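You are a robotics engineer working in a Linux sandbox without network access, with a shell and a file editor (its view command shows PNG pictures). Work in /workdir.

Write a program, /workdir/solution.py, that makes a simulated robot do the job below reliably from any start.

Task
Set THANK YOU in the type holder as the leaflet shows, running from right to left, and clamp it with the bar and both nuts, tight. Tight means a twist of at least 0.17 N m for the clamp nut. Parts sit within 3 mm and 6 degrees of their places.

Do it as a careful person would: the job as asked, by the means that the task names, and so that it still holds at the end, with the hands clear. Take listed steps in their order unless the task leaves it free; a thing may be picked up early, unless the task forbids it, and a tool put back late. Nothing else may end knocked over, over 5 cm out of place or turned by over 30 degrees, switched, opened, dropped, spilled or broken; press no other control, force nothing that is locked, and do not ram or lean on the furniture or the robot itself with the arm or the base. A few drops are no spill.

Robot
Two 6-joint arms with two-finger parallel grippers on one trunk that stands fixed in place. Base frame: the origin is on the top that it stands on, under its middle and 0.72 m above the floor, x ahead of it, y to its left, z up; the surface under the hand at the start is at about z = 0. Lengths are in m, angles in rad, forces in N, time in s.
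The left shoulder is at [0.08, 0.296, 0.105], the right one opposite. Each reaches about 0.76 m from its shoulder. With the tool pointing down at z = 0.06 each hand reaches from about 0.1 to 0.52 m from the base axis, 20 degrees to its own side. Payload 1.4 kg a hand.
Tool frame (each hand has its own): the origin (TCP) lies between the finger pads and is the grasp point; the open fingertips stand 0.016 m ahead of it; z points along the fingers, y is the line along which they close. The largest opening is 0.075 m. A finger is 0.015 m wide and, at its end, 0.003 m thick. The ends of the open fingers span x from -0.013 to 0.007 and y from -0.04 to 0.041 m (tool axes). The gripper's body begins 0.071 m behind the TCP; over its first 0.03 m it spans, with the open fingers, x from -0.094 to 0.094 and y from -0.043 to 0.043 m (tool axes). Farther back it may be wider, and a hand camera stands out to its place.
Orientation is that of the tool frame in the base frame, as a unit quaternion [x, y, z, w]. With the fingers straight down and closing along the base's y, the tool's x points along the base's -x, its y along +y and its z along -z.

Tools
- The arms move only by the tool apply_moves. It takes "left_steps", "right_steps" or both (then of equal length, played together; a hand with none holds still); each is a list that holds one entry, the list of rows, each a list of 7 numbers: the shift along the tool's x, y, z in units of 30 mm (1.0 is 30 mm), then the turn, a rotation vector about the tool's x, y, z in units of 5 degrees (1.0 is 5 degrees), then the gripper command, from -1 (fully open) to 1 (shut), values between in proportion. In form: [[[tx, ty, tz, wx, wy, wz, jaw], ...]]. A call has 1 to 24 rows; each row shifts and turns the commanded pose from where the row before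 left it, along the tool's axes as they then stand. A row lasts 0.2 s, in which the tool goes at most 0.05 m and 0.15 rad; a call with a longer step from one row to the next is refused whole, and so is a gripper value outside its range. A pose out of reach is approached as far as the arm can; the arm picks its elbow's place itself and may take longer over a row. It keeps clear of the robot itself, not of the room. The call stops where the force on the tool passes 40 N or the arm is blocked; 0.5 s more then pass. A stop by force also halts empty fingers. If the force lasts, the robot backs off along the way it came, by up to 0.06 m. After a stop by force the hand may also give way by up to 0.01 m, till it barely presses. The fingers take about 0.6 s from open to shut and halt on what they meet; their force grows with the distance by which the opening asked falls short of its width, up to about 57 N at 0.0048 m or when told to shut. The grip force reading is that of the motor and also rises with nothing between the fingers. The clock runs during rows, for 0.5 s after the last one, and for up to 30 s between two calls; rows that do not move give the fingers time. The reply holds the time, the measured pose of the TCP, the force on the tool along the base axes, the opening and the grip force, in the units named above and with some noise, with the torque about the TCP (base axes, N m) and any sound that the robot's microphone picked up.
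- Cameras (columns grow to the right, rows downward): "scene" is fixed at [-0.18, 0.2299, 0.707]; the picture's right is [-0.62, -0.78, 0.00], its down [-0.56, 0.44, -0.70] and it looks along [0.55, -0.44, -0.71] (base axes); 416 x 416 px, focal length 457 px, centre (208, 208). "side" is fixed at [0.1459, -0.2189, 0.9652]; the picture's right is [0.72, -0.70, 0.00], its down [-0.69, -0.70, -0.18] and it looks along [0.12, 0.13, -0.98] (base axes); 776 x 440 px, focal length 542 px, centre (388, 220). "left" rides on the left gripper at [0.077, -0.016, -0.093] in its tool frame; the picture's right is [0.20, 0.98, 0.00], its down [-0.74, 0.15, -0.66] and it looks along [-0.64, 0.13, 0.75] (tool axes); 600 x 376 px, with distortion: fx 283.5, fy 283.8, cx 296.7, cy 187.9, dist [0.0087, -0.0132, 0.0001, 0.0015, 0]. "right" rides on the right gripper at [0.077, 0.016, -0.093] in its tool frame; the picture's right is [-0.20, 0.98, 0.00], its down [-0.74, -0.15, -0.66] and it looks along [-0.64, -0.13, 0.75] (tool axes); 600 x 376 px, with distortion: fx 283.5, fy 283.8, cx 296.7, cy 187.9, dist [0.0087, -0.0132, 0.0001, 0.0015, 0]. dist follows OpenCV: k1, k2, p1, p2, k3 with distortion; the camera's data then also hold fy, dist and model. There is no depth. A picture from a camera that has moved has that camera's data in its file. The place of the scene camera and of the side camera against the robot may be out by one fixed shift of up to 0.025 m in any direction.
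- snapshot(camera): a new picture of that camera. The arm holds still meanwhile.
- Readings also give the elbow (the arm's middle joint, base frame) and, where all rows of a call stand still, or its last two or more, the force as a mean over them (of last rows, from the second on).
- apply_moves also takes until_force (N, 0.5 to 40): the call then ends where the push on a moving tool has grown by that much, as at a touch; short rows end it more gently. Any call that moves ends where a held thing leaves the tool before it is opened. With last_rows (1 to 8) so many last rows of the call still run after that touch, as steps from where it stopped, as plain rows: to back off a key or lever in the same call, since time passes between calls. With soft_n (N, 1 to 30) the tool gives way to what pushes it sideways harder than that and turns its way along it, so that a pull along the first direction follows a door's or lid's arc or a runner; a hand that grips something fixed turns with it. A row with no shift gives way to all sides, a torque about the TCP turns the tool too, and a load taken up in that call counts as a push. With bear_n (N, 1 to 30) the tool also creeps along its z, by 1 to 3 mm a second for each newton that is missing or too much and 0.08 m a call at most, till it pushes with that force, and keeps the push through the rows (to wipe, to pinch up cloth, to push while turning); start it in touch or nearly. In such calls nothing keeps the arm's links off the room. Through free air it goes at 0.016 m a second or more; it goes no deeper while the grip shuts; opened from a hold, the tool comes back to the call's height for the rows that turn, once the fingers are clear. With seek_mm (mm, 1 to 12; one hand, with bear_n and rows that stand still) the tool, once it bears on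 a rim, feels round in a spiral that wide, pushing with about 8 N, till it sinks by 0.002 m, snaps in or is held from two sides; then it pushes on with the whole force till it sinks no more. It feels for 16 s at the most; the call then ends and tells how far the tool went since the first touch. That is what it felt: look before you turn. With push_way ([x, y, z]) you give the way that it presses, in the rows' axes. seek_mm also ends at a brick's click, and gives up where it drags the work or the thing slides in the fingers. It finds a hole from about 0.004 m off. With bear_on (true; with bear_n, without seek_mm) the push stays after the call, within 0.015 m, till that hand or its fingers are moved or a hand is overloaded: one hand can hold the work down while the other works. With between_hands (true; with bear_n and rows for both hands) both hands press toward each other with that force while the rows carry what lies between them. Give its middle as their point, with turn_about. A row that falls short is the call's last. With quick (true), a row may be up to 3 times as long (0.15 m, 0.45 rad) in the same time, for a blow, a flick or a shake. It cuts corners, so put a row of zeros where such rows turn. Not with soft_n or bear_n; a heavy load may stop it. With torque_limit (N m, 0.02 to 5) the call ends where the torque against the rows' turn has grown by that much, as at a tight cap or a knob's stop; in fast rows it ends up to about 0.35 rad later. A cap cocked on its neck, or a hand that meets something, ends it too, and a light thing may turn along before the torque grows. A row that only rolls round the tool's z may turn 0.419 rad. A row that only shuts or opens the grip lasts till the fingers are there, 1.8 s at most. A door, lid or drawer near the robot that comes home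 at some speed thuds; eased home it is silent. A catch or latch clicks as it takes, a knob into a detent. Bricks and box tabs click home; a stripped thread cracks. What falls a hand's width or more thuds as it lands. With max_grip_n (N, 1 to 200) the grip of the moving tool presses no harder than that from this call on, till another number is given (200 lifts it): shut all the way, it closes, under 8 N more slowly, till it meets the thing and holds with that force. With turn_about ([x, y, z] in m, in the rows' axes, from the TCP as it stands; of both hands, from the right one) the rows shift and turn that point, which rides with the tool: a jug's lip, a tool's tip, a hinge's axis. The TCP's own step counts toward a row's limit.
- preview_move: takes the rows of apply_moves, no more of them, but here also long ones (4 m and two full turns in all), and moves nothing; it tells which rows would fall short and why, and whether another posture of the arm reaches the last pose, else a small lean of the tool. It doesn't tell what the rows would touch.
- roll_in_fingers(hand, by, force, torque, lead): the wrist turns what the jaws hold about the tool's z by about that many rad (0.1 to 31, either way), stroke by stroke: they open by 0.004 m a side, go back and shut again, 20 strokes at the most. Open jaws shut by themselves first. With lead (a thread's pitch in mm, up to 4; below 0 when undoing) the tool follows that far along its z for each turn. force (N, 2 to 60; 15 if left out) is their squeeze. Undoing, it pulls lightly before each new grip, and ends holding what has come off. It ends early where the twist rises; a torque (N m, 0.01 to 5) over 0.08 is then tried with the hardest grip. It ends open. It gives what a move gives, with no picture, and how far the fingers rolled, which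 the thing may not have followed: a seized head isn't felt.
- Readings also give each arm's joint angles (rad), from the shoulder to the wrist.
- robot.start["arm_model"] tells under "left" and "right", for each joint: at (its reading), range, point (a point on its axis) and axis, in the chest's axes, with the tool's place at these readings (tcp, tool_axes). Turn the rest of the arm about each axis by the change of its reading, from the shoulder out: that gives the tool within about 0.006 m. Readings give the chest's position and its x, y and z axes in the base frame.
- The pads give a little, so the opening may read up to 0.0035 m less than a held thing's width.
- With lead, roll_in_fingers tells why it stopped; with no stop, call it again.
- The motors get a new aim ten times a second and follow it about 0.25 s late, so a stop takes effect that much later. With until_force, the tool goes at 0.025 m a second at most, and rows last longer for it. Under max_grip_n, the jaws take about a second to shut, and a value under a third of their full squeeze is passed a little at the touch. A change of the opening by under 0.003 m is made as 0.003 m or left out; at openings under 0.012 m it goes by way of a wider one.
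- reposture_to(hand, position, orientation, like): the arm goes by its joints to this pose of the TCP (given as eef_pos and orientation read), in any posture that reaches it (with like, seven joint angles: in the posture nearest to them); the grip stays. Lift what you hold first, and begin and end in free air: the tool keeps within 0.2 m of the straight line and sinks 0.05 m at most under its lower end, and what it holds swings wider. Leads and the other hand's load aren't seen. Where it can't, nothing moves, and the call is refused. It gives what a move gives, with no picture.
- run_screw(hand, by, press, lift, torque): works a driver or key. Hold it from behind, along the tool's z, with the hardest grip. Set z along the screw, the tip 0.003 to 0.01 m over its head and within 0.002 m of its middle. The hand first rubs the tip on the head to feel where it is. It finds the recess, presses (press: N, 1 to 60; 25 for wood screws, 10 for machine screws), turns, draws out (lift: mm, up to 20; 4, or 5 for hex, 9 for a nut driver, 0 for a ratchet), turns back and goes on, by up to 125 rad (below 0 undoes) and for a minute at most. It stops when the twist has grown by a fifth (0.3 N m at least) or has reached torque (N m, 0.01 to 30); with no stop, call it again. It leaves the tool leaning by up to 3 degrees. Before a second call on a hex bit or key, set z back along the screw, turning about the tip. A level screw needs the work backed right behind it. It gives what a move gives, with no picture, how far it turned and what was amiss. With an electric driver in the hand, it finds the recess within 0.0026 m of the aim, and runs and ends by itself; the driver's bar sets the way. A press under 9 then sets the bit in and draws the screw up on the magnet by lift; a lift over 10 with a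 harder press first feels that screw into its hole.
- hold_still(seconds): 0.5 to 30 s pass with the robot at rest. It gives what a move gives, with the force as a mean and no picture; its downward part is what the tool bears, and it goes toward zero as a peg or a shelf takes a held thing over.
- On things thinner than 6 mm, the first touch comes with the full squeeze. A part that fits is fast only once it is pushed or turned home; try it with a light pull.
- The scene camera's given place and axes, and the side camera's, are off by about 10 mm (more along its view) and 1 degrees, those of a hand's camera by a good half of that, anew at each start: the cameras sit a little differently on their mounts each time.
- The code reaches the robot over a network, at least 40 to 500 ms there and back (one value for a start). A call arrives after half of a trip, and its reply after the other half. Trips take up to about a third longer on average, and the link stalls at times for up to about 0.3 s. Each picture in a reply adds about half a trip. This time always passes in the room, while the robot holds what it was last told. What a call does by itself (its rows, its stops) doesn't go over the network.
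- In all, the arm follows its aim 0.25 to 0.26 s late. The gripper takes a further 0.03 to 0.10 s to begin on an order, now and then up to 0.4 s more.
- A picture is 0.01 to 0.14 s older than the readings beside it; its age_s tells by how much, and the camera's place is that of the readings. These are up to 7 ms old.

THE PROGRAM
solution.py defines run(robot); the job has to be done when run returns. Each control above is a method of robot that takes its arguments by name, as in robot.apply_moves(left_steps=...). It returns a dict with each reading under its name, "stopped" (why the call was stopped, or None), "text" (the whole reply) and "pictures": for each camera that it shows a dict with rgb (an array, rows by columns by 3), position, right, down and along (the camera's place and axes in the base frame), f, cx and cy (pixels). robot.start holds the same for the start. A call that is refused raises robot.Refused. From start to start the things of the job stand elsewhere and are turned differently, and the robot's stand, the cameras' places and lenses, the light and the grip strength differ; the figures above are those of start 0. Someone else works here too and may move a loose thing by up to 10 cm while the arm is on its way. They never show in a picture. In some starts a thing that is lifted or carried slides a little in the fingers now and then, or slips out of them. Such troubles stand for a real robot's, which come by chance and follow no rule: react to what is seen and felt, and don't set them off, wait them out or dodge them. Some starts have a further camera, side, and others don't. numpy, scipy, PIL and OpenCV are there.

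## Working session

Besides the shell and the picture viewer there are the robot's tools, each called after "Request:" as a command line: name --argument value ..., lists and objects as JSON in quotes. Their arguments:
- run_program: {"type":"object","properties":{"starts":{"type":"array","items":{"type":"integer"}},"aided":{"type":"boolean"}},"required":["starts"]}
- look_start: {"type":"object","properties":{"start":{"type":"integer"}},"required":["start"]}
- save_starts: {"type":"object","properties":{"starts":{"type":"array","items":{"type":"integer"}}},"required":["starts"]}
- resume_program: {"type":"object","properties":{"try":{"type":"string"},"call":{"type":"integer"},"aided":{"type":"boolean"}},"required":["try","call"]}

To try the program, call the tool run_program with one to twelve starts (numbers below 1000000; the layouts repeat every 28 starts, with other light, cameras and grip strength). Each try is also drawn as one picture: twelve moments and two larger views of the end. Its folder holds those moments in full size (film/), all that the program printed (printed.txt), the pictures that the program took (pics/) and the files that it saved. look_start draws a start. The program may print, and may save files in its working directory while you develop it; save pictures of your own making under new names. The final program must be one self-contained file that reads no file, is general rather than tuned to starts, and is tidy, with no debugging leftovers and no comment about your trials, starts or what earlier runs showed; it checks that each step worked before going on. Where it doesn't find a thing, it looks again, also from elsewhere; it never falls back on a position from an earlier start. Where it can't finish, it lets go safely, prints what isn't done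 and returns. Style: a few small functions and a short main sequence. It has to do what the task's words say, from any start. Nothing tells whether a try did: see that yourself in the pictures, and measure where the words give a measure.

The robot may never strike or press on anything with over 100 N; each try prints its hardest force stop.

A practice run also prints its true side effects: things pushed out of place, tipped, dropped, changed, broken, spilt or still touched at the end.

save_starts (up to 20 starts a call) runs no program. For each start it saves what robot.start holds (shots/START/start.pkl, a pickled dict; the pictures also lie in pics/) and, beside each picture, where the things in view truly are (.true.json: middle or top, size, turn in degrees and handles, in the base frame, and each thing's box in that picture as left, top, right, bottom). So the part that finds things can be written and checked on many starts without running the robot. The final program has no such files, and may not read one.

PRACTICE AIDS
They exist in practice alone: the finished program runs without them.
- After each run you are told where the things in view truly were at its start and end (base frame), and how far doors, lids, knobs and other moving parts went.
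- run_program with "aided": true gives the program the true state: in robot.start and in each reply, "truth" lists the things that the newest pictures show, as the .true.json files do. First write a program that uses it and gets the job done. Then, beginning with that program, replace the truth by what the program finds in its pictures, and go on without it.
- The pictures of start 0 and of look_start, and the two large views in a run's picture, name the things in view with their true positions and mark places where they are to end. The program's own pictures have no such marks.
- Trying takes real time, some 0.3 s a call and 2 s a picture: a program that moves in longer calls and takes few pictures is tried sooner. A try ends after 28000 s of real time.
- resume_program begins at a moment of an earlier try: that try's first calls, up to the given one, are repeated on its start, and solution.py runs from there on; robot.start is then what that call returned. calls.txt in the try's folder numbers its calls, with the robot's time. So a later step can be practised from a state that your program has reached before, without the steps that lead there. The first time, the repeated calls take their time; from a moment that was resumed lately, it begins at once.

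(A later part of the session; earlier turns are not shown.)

Request:
run_program --starts '[257,258,259,260,261,262]'

```text
start 257: the program ran to its end; ended at 3372 s after 1330 calls; force stops 0; side effects: none; picture: runs/050_start257/film.png
truly, at the start (base frame, m): type holder middle [0.311, -0.113, 0.025], turned -45.0 degrees; blank spacer middle [0.116, -0.121, 0.01], turned 152.0 degrees; letter t type middle [0.555, -0.271, 0.007], turned 135.0 degrees; letter h type middle [0.203, 0.019, 0.02], turned -45.0 degrees; letter a type middle [0.383, -0.269, 0.02], turned -44.0 degrees; letter n type middle [0.515, -0.149, 0.02], turned 127.0 degrees; letter k type middle [0.168, 0.055, 0.02], turned -45.0 degrees; blank spacer middle [0.244, 0.237, 0.01], turned 114.0 degrees; letter y type middle [0.414, -0.287, 0.02], turned 177.0 degrees; letter o type middle [0.185, -0.029, 0.02], turned 54.0 degrees; letter u type middle [0.267, 0.054, 0.02], turned -3.0 degrees; blank spacer middle [0.498, -0.268, 0.018], turned 12.0 degrees; clamp bar middle [0.417, -0.026, 0.023], turned -22.0 degrees; clamp nut middle [0.327, 0.134, 0.004], turned -108.0 degrees; clamp nut middle [0.53, -0.097, 0.012], turned 92.0 degrees; foil type project board middle [0.343, -0.081, 0.009], turned -45.0 degrees
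truly, at the end (base frame, m): type holder middle [0.311, -0.114, 0.025], turned -45.0 degrees; blank spacer middle [0.358, -0.164, 0.03], turned -45.0 degrees; letter t type middle [0.35, -0.156, 0.032], turned -45.0 degrees; letter h type middle [0.34, -0.146, 0.032], turned -45.0 degrees; letter a type middle [0.33, -0.135, 0.032], turned -45.0 degrees; letter n type middle [0.319, -0.124, 0.032], turned -45.0 degrees; letter k type middle [0.308, -0.114, 0.032], turned -45.0 degrees; blank spacer middle [0.3, -0.106, 0.03], turned -45.0 degrees; letter y type middle [0.292, -0.097, 0.032], turned -45.0 degrees; letter o type middle [0.281, -0.087, 0.032], turned -45.0 degrees; letter u type middle [0.27, -0.076, 0.032], turned -45.0 degrees; blank spacer middle [0.262, -0.067, 0.03], turned -45.0 degrees; clamp bar middle [0.295, -0.129, 0.036], turned -45.0 degrees; clamp nut middle [0.369, -0.203, 0.038], turned 37.0 degrees; clamp nut middle [0.222, -0.055, 0.038], turned 116.0 degrees; foil type project board middle [0.343, -0.082, 0.009], turned -45.0 degrees
seat_type: stopped in row 11 (right hand): the held thing left the tool; the commanded pose is now the measured one
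THANK YOU is set and clamped.

start 258: the program ran to its end; ended at 2047 s after 986 calls; force stops 0; side effects: none; picture: runs/050_start258/film.png
truly, at the start (base frame, m): type holder middle [0.311, -0.184, 0.025], turned -45.0 degrees; blank spacer middle [0.113, -0.111, 0.01], turned 29.0 degrees; letter t type middle [0.478, -0.389, 0.02], turned -78.0 degrees; letter h type middle [0.21, -0.072, 0.02], turned 91.0 degrees; letter a type middle [0.401, -0.334, 0.02], turned -45.0 degrees; letter n type middle [0.465, -0.236, 0.02], turned 115.0 degrees; letter k type middle [0.168, -0.016, 0.02], turned -45.0 degrees; blank spacer middle [0.21, 0.027, 0.018], turned -45.0 degrees; letter y type middle [0.433, -0.399, 0.02], turned -33.0 degrees; letter o type middle [0.161, -0.094, 0.02], turned -45.0 degrees; letter u type middle [0.281, -0.062, 0.02], turned -21.0 degrees; blank spacer middle [0.546, -0.303, 0.018], turned 62.0 degrees; clamp bar middle [0.396, -0.099, 0.024], turned -45.0 degrees; clamp nut middle [0.279, 0.042, 0.012], turned -45.0 degrees; clamp nut middle [0.545, -0.18, 0.012], turned -161.0 degrees; foil type project board middle [0.343, -0.152, 0.009], turned -45.0 degrees
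truly, at the end (base frame, m): type holder middle [0.311, -0.184, 0.025], turned -45.0 degrees; blank spacer middle [0.358, -0.235, 0.03], turned -45.0 degrees; letter t type middle [0.35, -0.227, 0.032], turned -45.0 degrees; letter h type middle [0.34, -0.217, 0.032], turned -45.0 degrees; letter a type middle [0.329, -0.206, 0.032], turned -45.0 degrees; letter n type middle [0.319, -0.195, 0.032], turned -45.0 degrees; letter k type middle [0.308, -0.185, 0.032], turned -45.0 degrees; blank spacer middle [0.262, -0.138, 0.03], turned -45.0 degrees; letter y type middle [0.291, -0.168, 0.032], turned -45.0 degrees; letter o type middle [0.281, -0.157, 0.032], turned -45.0 degrees; letter u type middle [0.27, -0.147, 0.032], turned -45.0 degrees; blank spacer middle [0.3, -0.176, 0.03], turned -45.0 degrees; clamp bar middle [0.295, -0.2, 0.036], turned -45.0 degrees; clamp nut middle [0.369, -0.273, 0.038], turned -172.0 degrees; clamp nut middle [0.222, -0.126, 0.038], turned -79.0 degrees; foil type project board middle [0.343, -0.152, 0.009], turned -45.0 degrees
THANK YOU is set and clamped.

start 259: the program ran to its end; ended at 2255 s after 1103 calls; force stops 0; side effects: none; picture: runs/050_start259/film.png
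truly, at the start (base frame, m): type holder middle [0.311, -0.113, 0.025], turned -45.0 degrees; blank spacer middle [0.101, -0.121, 0.01], turned -80.0 degrees; letter t type middle [0.512, -0.29, 0.02], turned 174.0 degrees; letter h type middle [0.203, 0.019, 0.02], turned -45.0 degrees; letter a type middle [0.401, -0.263, 0.02], turned -45.0 degrees; letter n type middle [0.451, -0.151, 0.02], turned -25.0 degrees; letter k type middle [0.168, 0.055, 0.02], turned -45.0 degrees; blank spacer middle [0.21, 0.097, 0.018], turned -45.0 degrees; letter y type middle [0.461, -0.322, 0.02], turned 92.0 degrees; letter o type middle [0.161, -0.023, 0.02], turned -45.0 degrees; letter u type middle [0.265, 0.048, 0.02], turned 44.0 degrees; blank spacer middle [0.433, -0.214, 0.018], turned 15.0 degrees; clamp bar middle [0.396, -0.028, 0.024], turned -45.0 degrees; clamp nut middle [0.312, 0.148, 0.004], turned -36.0 degrees; clamp nut middle [0.503, -0.087, 0.012], turned -99.0 degrees; foil type project board middle [0.343, -0.081, 0.009], turned -45.0 degrees
truly, at the end (base frame, m): type holder middle [0.311, -0.114, 0.025], turned -45.0 degrees; blank spacer middle [0.3, -0.106, 0.03], turned -45.0 degrees; letter t type middle [0.35, -0.156, 0.032], turned -45.0 degrees; letter h type middle [0.34, -0.146, 0.032], turned -45.0 degrees; letter a type middle [0.33, -0.136, 0.032], turned -45.0 degrees; letter n type middle [0.319, -0.125, 0.032], turned -45.0 degrees; letter k type middle [0.308, -0.114, 0.032], turned -45.0 degrees; blank spacer middle [0.262, -0.067, 0.03], turned -45.0 degrees; letter y type middle [0.292, -0.097, 0.032], turned -45.0 degrees; letter o type middle [0.281, -0.087, 0.032], turned -45.0 degrees; letter u type middle [0.271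, -0.076, 0.032], turned -45.0 degrees; blank spacer middle [0.358, -0.164, 0.03], turned -45.0 degrees; clamp bar middle [0.296, -0.13, 0.036], turned -45.0 degrees; clamp nut middle [0.223, -0.056, 0.038], turned -98.0 degrees; clamp nut middle [0.369, -0.203, 0.038], turned 77.0 degrees; foil type project board middle [0.343, -0.082, 0.009], turned -45.0 degrees
THANK YOU is set and clamped.

start 260: the program ran to its end; ended at 2970 s after 1176 calls; force stops 0; side effects: none; picture: runs/050_start260/film.png
truly, at the start (base frame, m): type holder middle [0.311, -0.113, 0.025], turned -45.0 degrees; blank spacer middle [0.101, -0.129, 0.01], turned -128.0 degrees; letter t type middle [0.506, -0.257, 0.02], turned 37.0 degrees; letter h type middle [0.203, 0.019, 0.02], turned -45.0 degrees; letter a type middle [0.39, -0.287, 0.02], turned -30.0 degrees; letter n type middle [0.491, -0.192, 0.02], turned 166.0 degrees; letter k type middle [0.168, 0.055, 0.02], turned -45.0 degrees; blank spacer middle [0.278, 0.205, 0.01], turned 7.0 degrees; letter y type middle [0.437, -0.299, 0.02], turned -45.0 degrees; letter o type middle [0.18, -0.026, 0.02], turned -18.0 degrees; letter u type middle [0.271, 0.047, 0.02], turned 64.0 degrees; blank spacer middle [0.478, -0.325, 0.018], turned -173.0 degrees; clamp bar middle [0.439, 0.002, 0.014], turned -52.0 degrees; clamp nut middle [0.279, 0.112, 0.012], turned -45.0 degrees; clamp nut middle [0.535, -0.174, 0.012], turned 77.0 degrees; foil type project board middle [0.343, -0.081, 0.009], turned -45.0 degrees
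truly, at the end (base frame, m): type holder middle [0.311, -0.114, 0.025], turned -45.0 degrees; blank spacer middle [0.358, -0.164, 0.03], turned -45.0 degrees; letter t type middle [0.35, -0.156, 0.032], turned -45.0 degrees; letter h type middle [0.34, -0.146, 0.032], turned -45.0 degrees; letter a type middle [0.33, -0.135, 0.032], turned -45.0 degrees; letter n type middle [0.319, -0.125, 0.032], turned -45.0 degrees; letter k type middle [0.308, -0.114, 0.032], turned -45.0 degrees; blank spacer middle [0.262, -0.067, 0.03], turned -45.0 degrees; letter y type middle [0.292, -0.097, 0.032], turned -45.0 degrees; letter o type middle [0.281, -0.087, 0.032], turned -45.0 degrees; letter u type middle [0.271, -0.076, 0.032], turned -45.0 degrees; blank spacer middle [0.3, -0.106, 0.03], turned -45.0 degrees; clamp bar middle [0.296, -0.13, 0.036], turned 135.0 degrees; clamp nut middle [0.369, -0.203, 0.038], turned 98.0 degrees; clamp nut middle [0.223, -0.055, 0.038], turned 106.0 degrees; foil type project board middle [0.343, -0.082, 0.009], turned -45.0 degrees
lay_bar: the bar is askew in the hand
THANK YOU is set and clamped.

start 261: the program ran to its end; ended at 2485 s after 1087 calls; force stops 0; side effects: none; picture: runs/050_start261/film.png
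truly, at the start (base frame, m): type holder middle [0.311, -0.113, 0.025], turned -45.0 degrees; blank spacer middle [0.078, -0.071, 0.01], turned 95.0 degrees; letter t type middle [0.503, -0.273, 0.02], turned -16.0 degrees; letter h type middle [0.203, 0.019, 0.02], turned -45.0 degrees; letter a type middle [0.401, -0.263, 0.02], turned -45.0 degrees; letter n type middle [0.479, -0.204, 0.02], turned -170.0 degrees; letter k type middle [0.168, 0.055, 0.02], turned -45.0 degrees; blank spacer middle [0.261, 0.202, 0.005], turned 139.0 degrees; letter y type middle [0.457, -0.343, 0.02], turned 34.0 degrees; letter o type middle [0.161, -0.023, 0.02], turned -45.0 degrees; letter u type middle [0.246, 0.032, 0.02], turned 33.0 degrees; blank spacer middle [0.487, -0.311, 0.018], turned -48.0 degrees; clamp bar middle [0.396, -0.028, 0.024], turned -45.0 degrees; clamp nut middle [0.296, 0.096, 0.012], turned -152.0 degrees; clamp nut middle [0.494, -0.08, 0.012], turned -94.0 degrees; foil type project board middle [0.343, -0.081, 0.009], turned -45.0 degrees
truly, at the end (base frame, m): type holder middle [0.312, -0.114, 0.025], turned -45.0 degrees; blank spacer middle [0.358, -0.164, 0.03], turned -45.0 degrees; letter t type middle [0.35, -0.156, 0.032], turned -45.0 degrees; letter h type middle [0.341, -0.146, 0.032], turned -45.0 degrees; letter a type middle [0.33, -0.135, 0.032], turned -45.0 degrees; letter n type middle [0.319, -0.124, 0.032], turned -45.0 degrees; letter k type middle [0.309, -0.114, 0.032], turned -45.0 degrees; blank spacer middle [0.262, -0.067, 0.03], turned -45.0 degrees; letter y type middle [0.292, -0.097, 0.032], turned -45.0 degrees; letter o type middle [0.282, -0.087, 0.032], turned -45.0 degrees; letter u type middle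 [0.271, -0.076, 0.032], turned -45.0 degrees; blank spacer middle [0.3, -0.105, 0.03], turned -45.0 degrees; clamp bar middle [0.296, -0.129, 0.036], turned -46.0 degrees; clamp nut middle [0.369, -0.203, 0.038], turned 81.0 degrees; clamp nut middle [0.223, -0.055, 0.038], turned 49.0 degrees; foil type project board middle [0.343, -0.082, 0.009], turned -45.0 degrees
THANK YOU is set and clamped.

start 262: the program ran to its end; ended at 2225 s after 1045 calls; force stops 0; side effects: none; picture: runs/050_start262/film.png
truly, at the start (base frame, m): type holder middle [0.311, -0.113, 0.025], turned -45.0 degrees; blank spacer middle [0.153, -0.085, 0.014], turned -61.0 degrees; letter t type middle [0.479, -0.256, 0.02], turned -45.0 degrees; letter h type middle [0.203, 0.019, 0.02], turned -45.0 degrees; letter a type middle [0.401, -0.263, 0.02], turned -45.0 degrees; letter n type middle [0.468, -0.218, 0.02], turned 154.0 degrees; letter k type middle [0.168, 0.055, 0.02], turned -45.0 degrees; blank spacer middle [0.235, 0.226, 0.01], turned 88.0 degrees; letter y type middle [0.437, -0.299, 0.02], turned -45.0 degrees; letter o type middle [0.15, -0.032, 0.02], turned -45.0 degrees; letter u type middle [0.262, 0.054, 0.02], turned -88.0 degrees; blank spacer middle [0.571, -0.212, 0.018], turned -162.0 degrees; clamp bar middle [0.396, -0.028, 0.024], turned -45.0 degrees; clamp nut middle [0.279, 0.112, 0.012], turned -45.0 degrees; clamp nut middle [0.569, -0.125, 0.01], turned -8.0 degrees; foil type project board middle [0.343, -0.081, 0.009], turned -45.0 degrees
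truly, at the end (base frame, m): type holder middle [0.311, -0.114, 0.025], turned -45.0 degrees; blank spacer middle [0.3, -0.105, 0.03], turned -45.0 degrees; letter t type middle [0.35, -0.156, 0.032], turned -45.0 degrees; letter h type middle [0.34, -0.146, 0.032], turned -45.0 degrees; letter a type middle [0.33, -0.135, 0.032], turned -45.0 degrees; letter n type middle [0.319, -0.124, 0.032], turned -45.0 degrees; letter k type middle [0.309, -0.114, 0.032], turned -45.0 degrees; blank spacer middle [0.262, -0.067, 0.03], turned -45.0 degrees; letter y type middle [0.292, -0.097, 0.032], turned -45.0 degrees; letter o type middle [0.281, -0.087, 0.032], turned -45.0 degrees; letter u type middle [0.27, -0.076, 0.032], turned -45.0 degrees; blank spacer middle [0.358, -0.164, 0.03], turned -45.0 degrees; clamp bar middle [0.295, -0.129, 0.036], turned -45.0 degrees; clamp nut middle [0.369, -0.203, 0.038], turned -48.0 degrees; clamp nut middle [0.223, -0.055, 0.038], turned -14.0 degrees; foil type project board middle [0.343, -0.082, 0.009], turned -45.0 degrees
THANK YOU is set and clamped.
```

```bash
cd /workdir; for d in runs/049_start* runs/050_start*; do cmp -s solution.py $d/solution.py || echo "differs $d"; done; grep -cE "#DEV|checkpoint|open\(|pickle|truth" solution.py; grep -v "set and clamped" runs/049_start*/printed.txt runs/050_start*/printed.txt | cut -c1-130
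python3 - <<'E'
import glob,cv2,numpy as np
T=[]
for d in sorted(glob.glob('runs/049_start*')+glob.glob('runs/050_start*')):
    im=cv2.imread(d+'/film.png')[600:,640:];im=cv2.resize(im,(400,250),interpolation=cv2.INTER_AREA);cv2.putText(im,d[-3:],(2,16),0,.6,(0,0,255),2);T.append(im)
cv2.imwrite('tmp/a.png',np.vstack([np.hstack(T[i:i+4]) for i in range(0,len(T),4)]))
E
```

```text
0
runs/049_start251/printed.txt:lay_bar: the bar does not lie on the holder
runs/049_start256/printed.txt:seat_type: there is no way to a pose
runs/049_start256/printed.txt:seat_type: the spacer is askew in the hand
runs/050_start257/printed.txt:seat_type: stopped in row 11 (right hand): the held thing left the tool; the commanded pose is now t
runs/050_start260/printed.txt:lay_bar: the bar is askew in the hand
```

View /workdir/tmp/a.png

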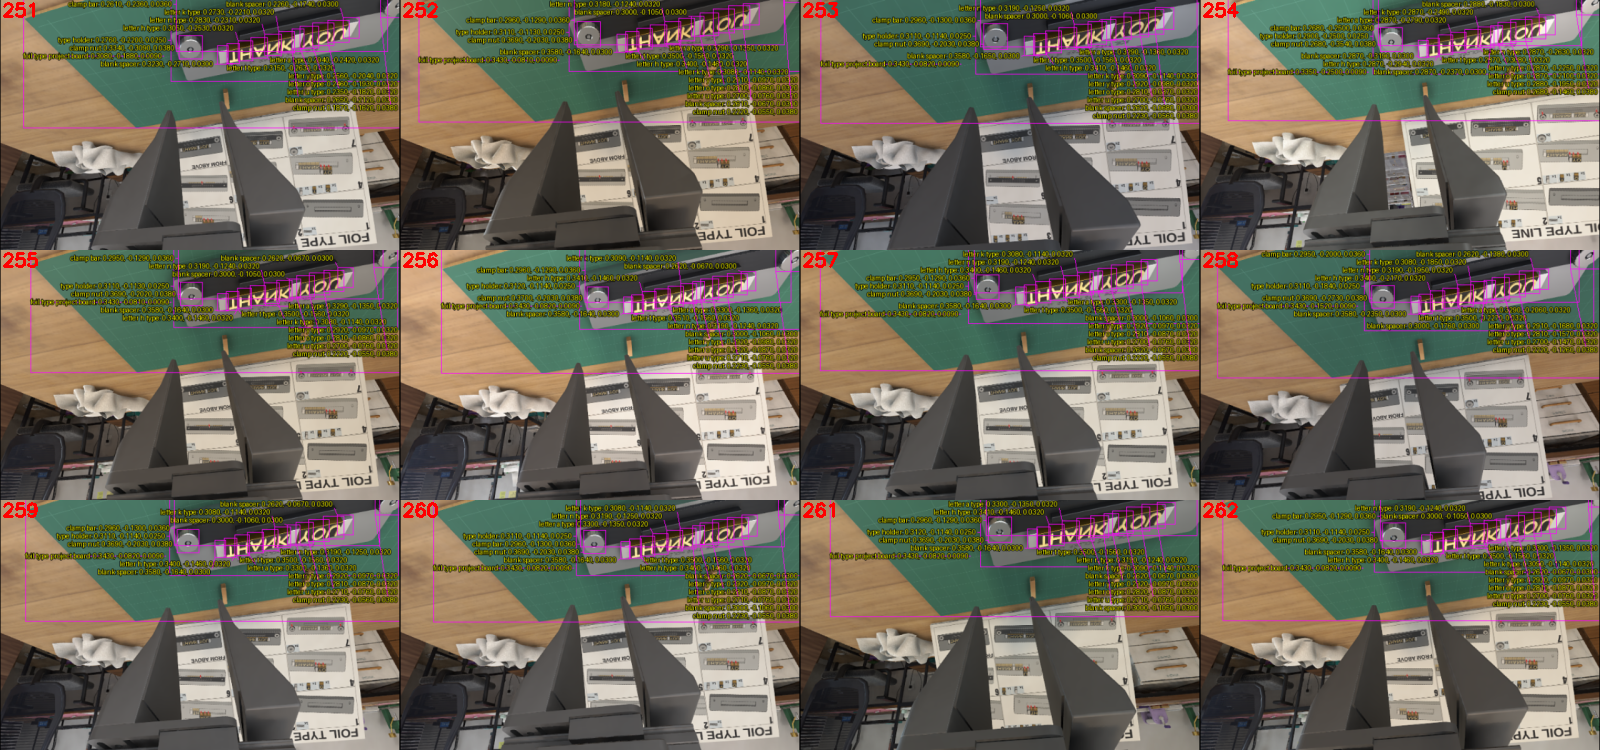

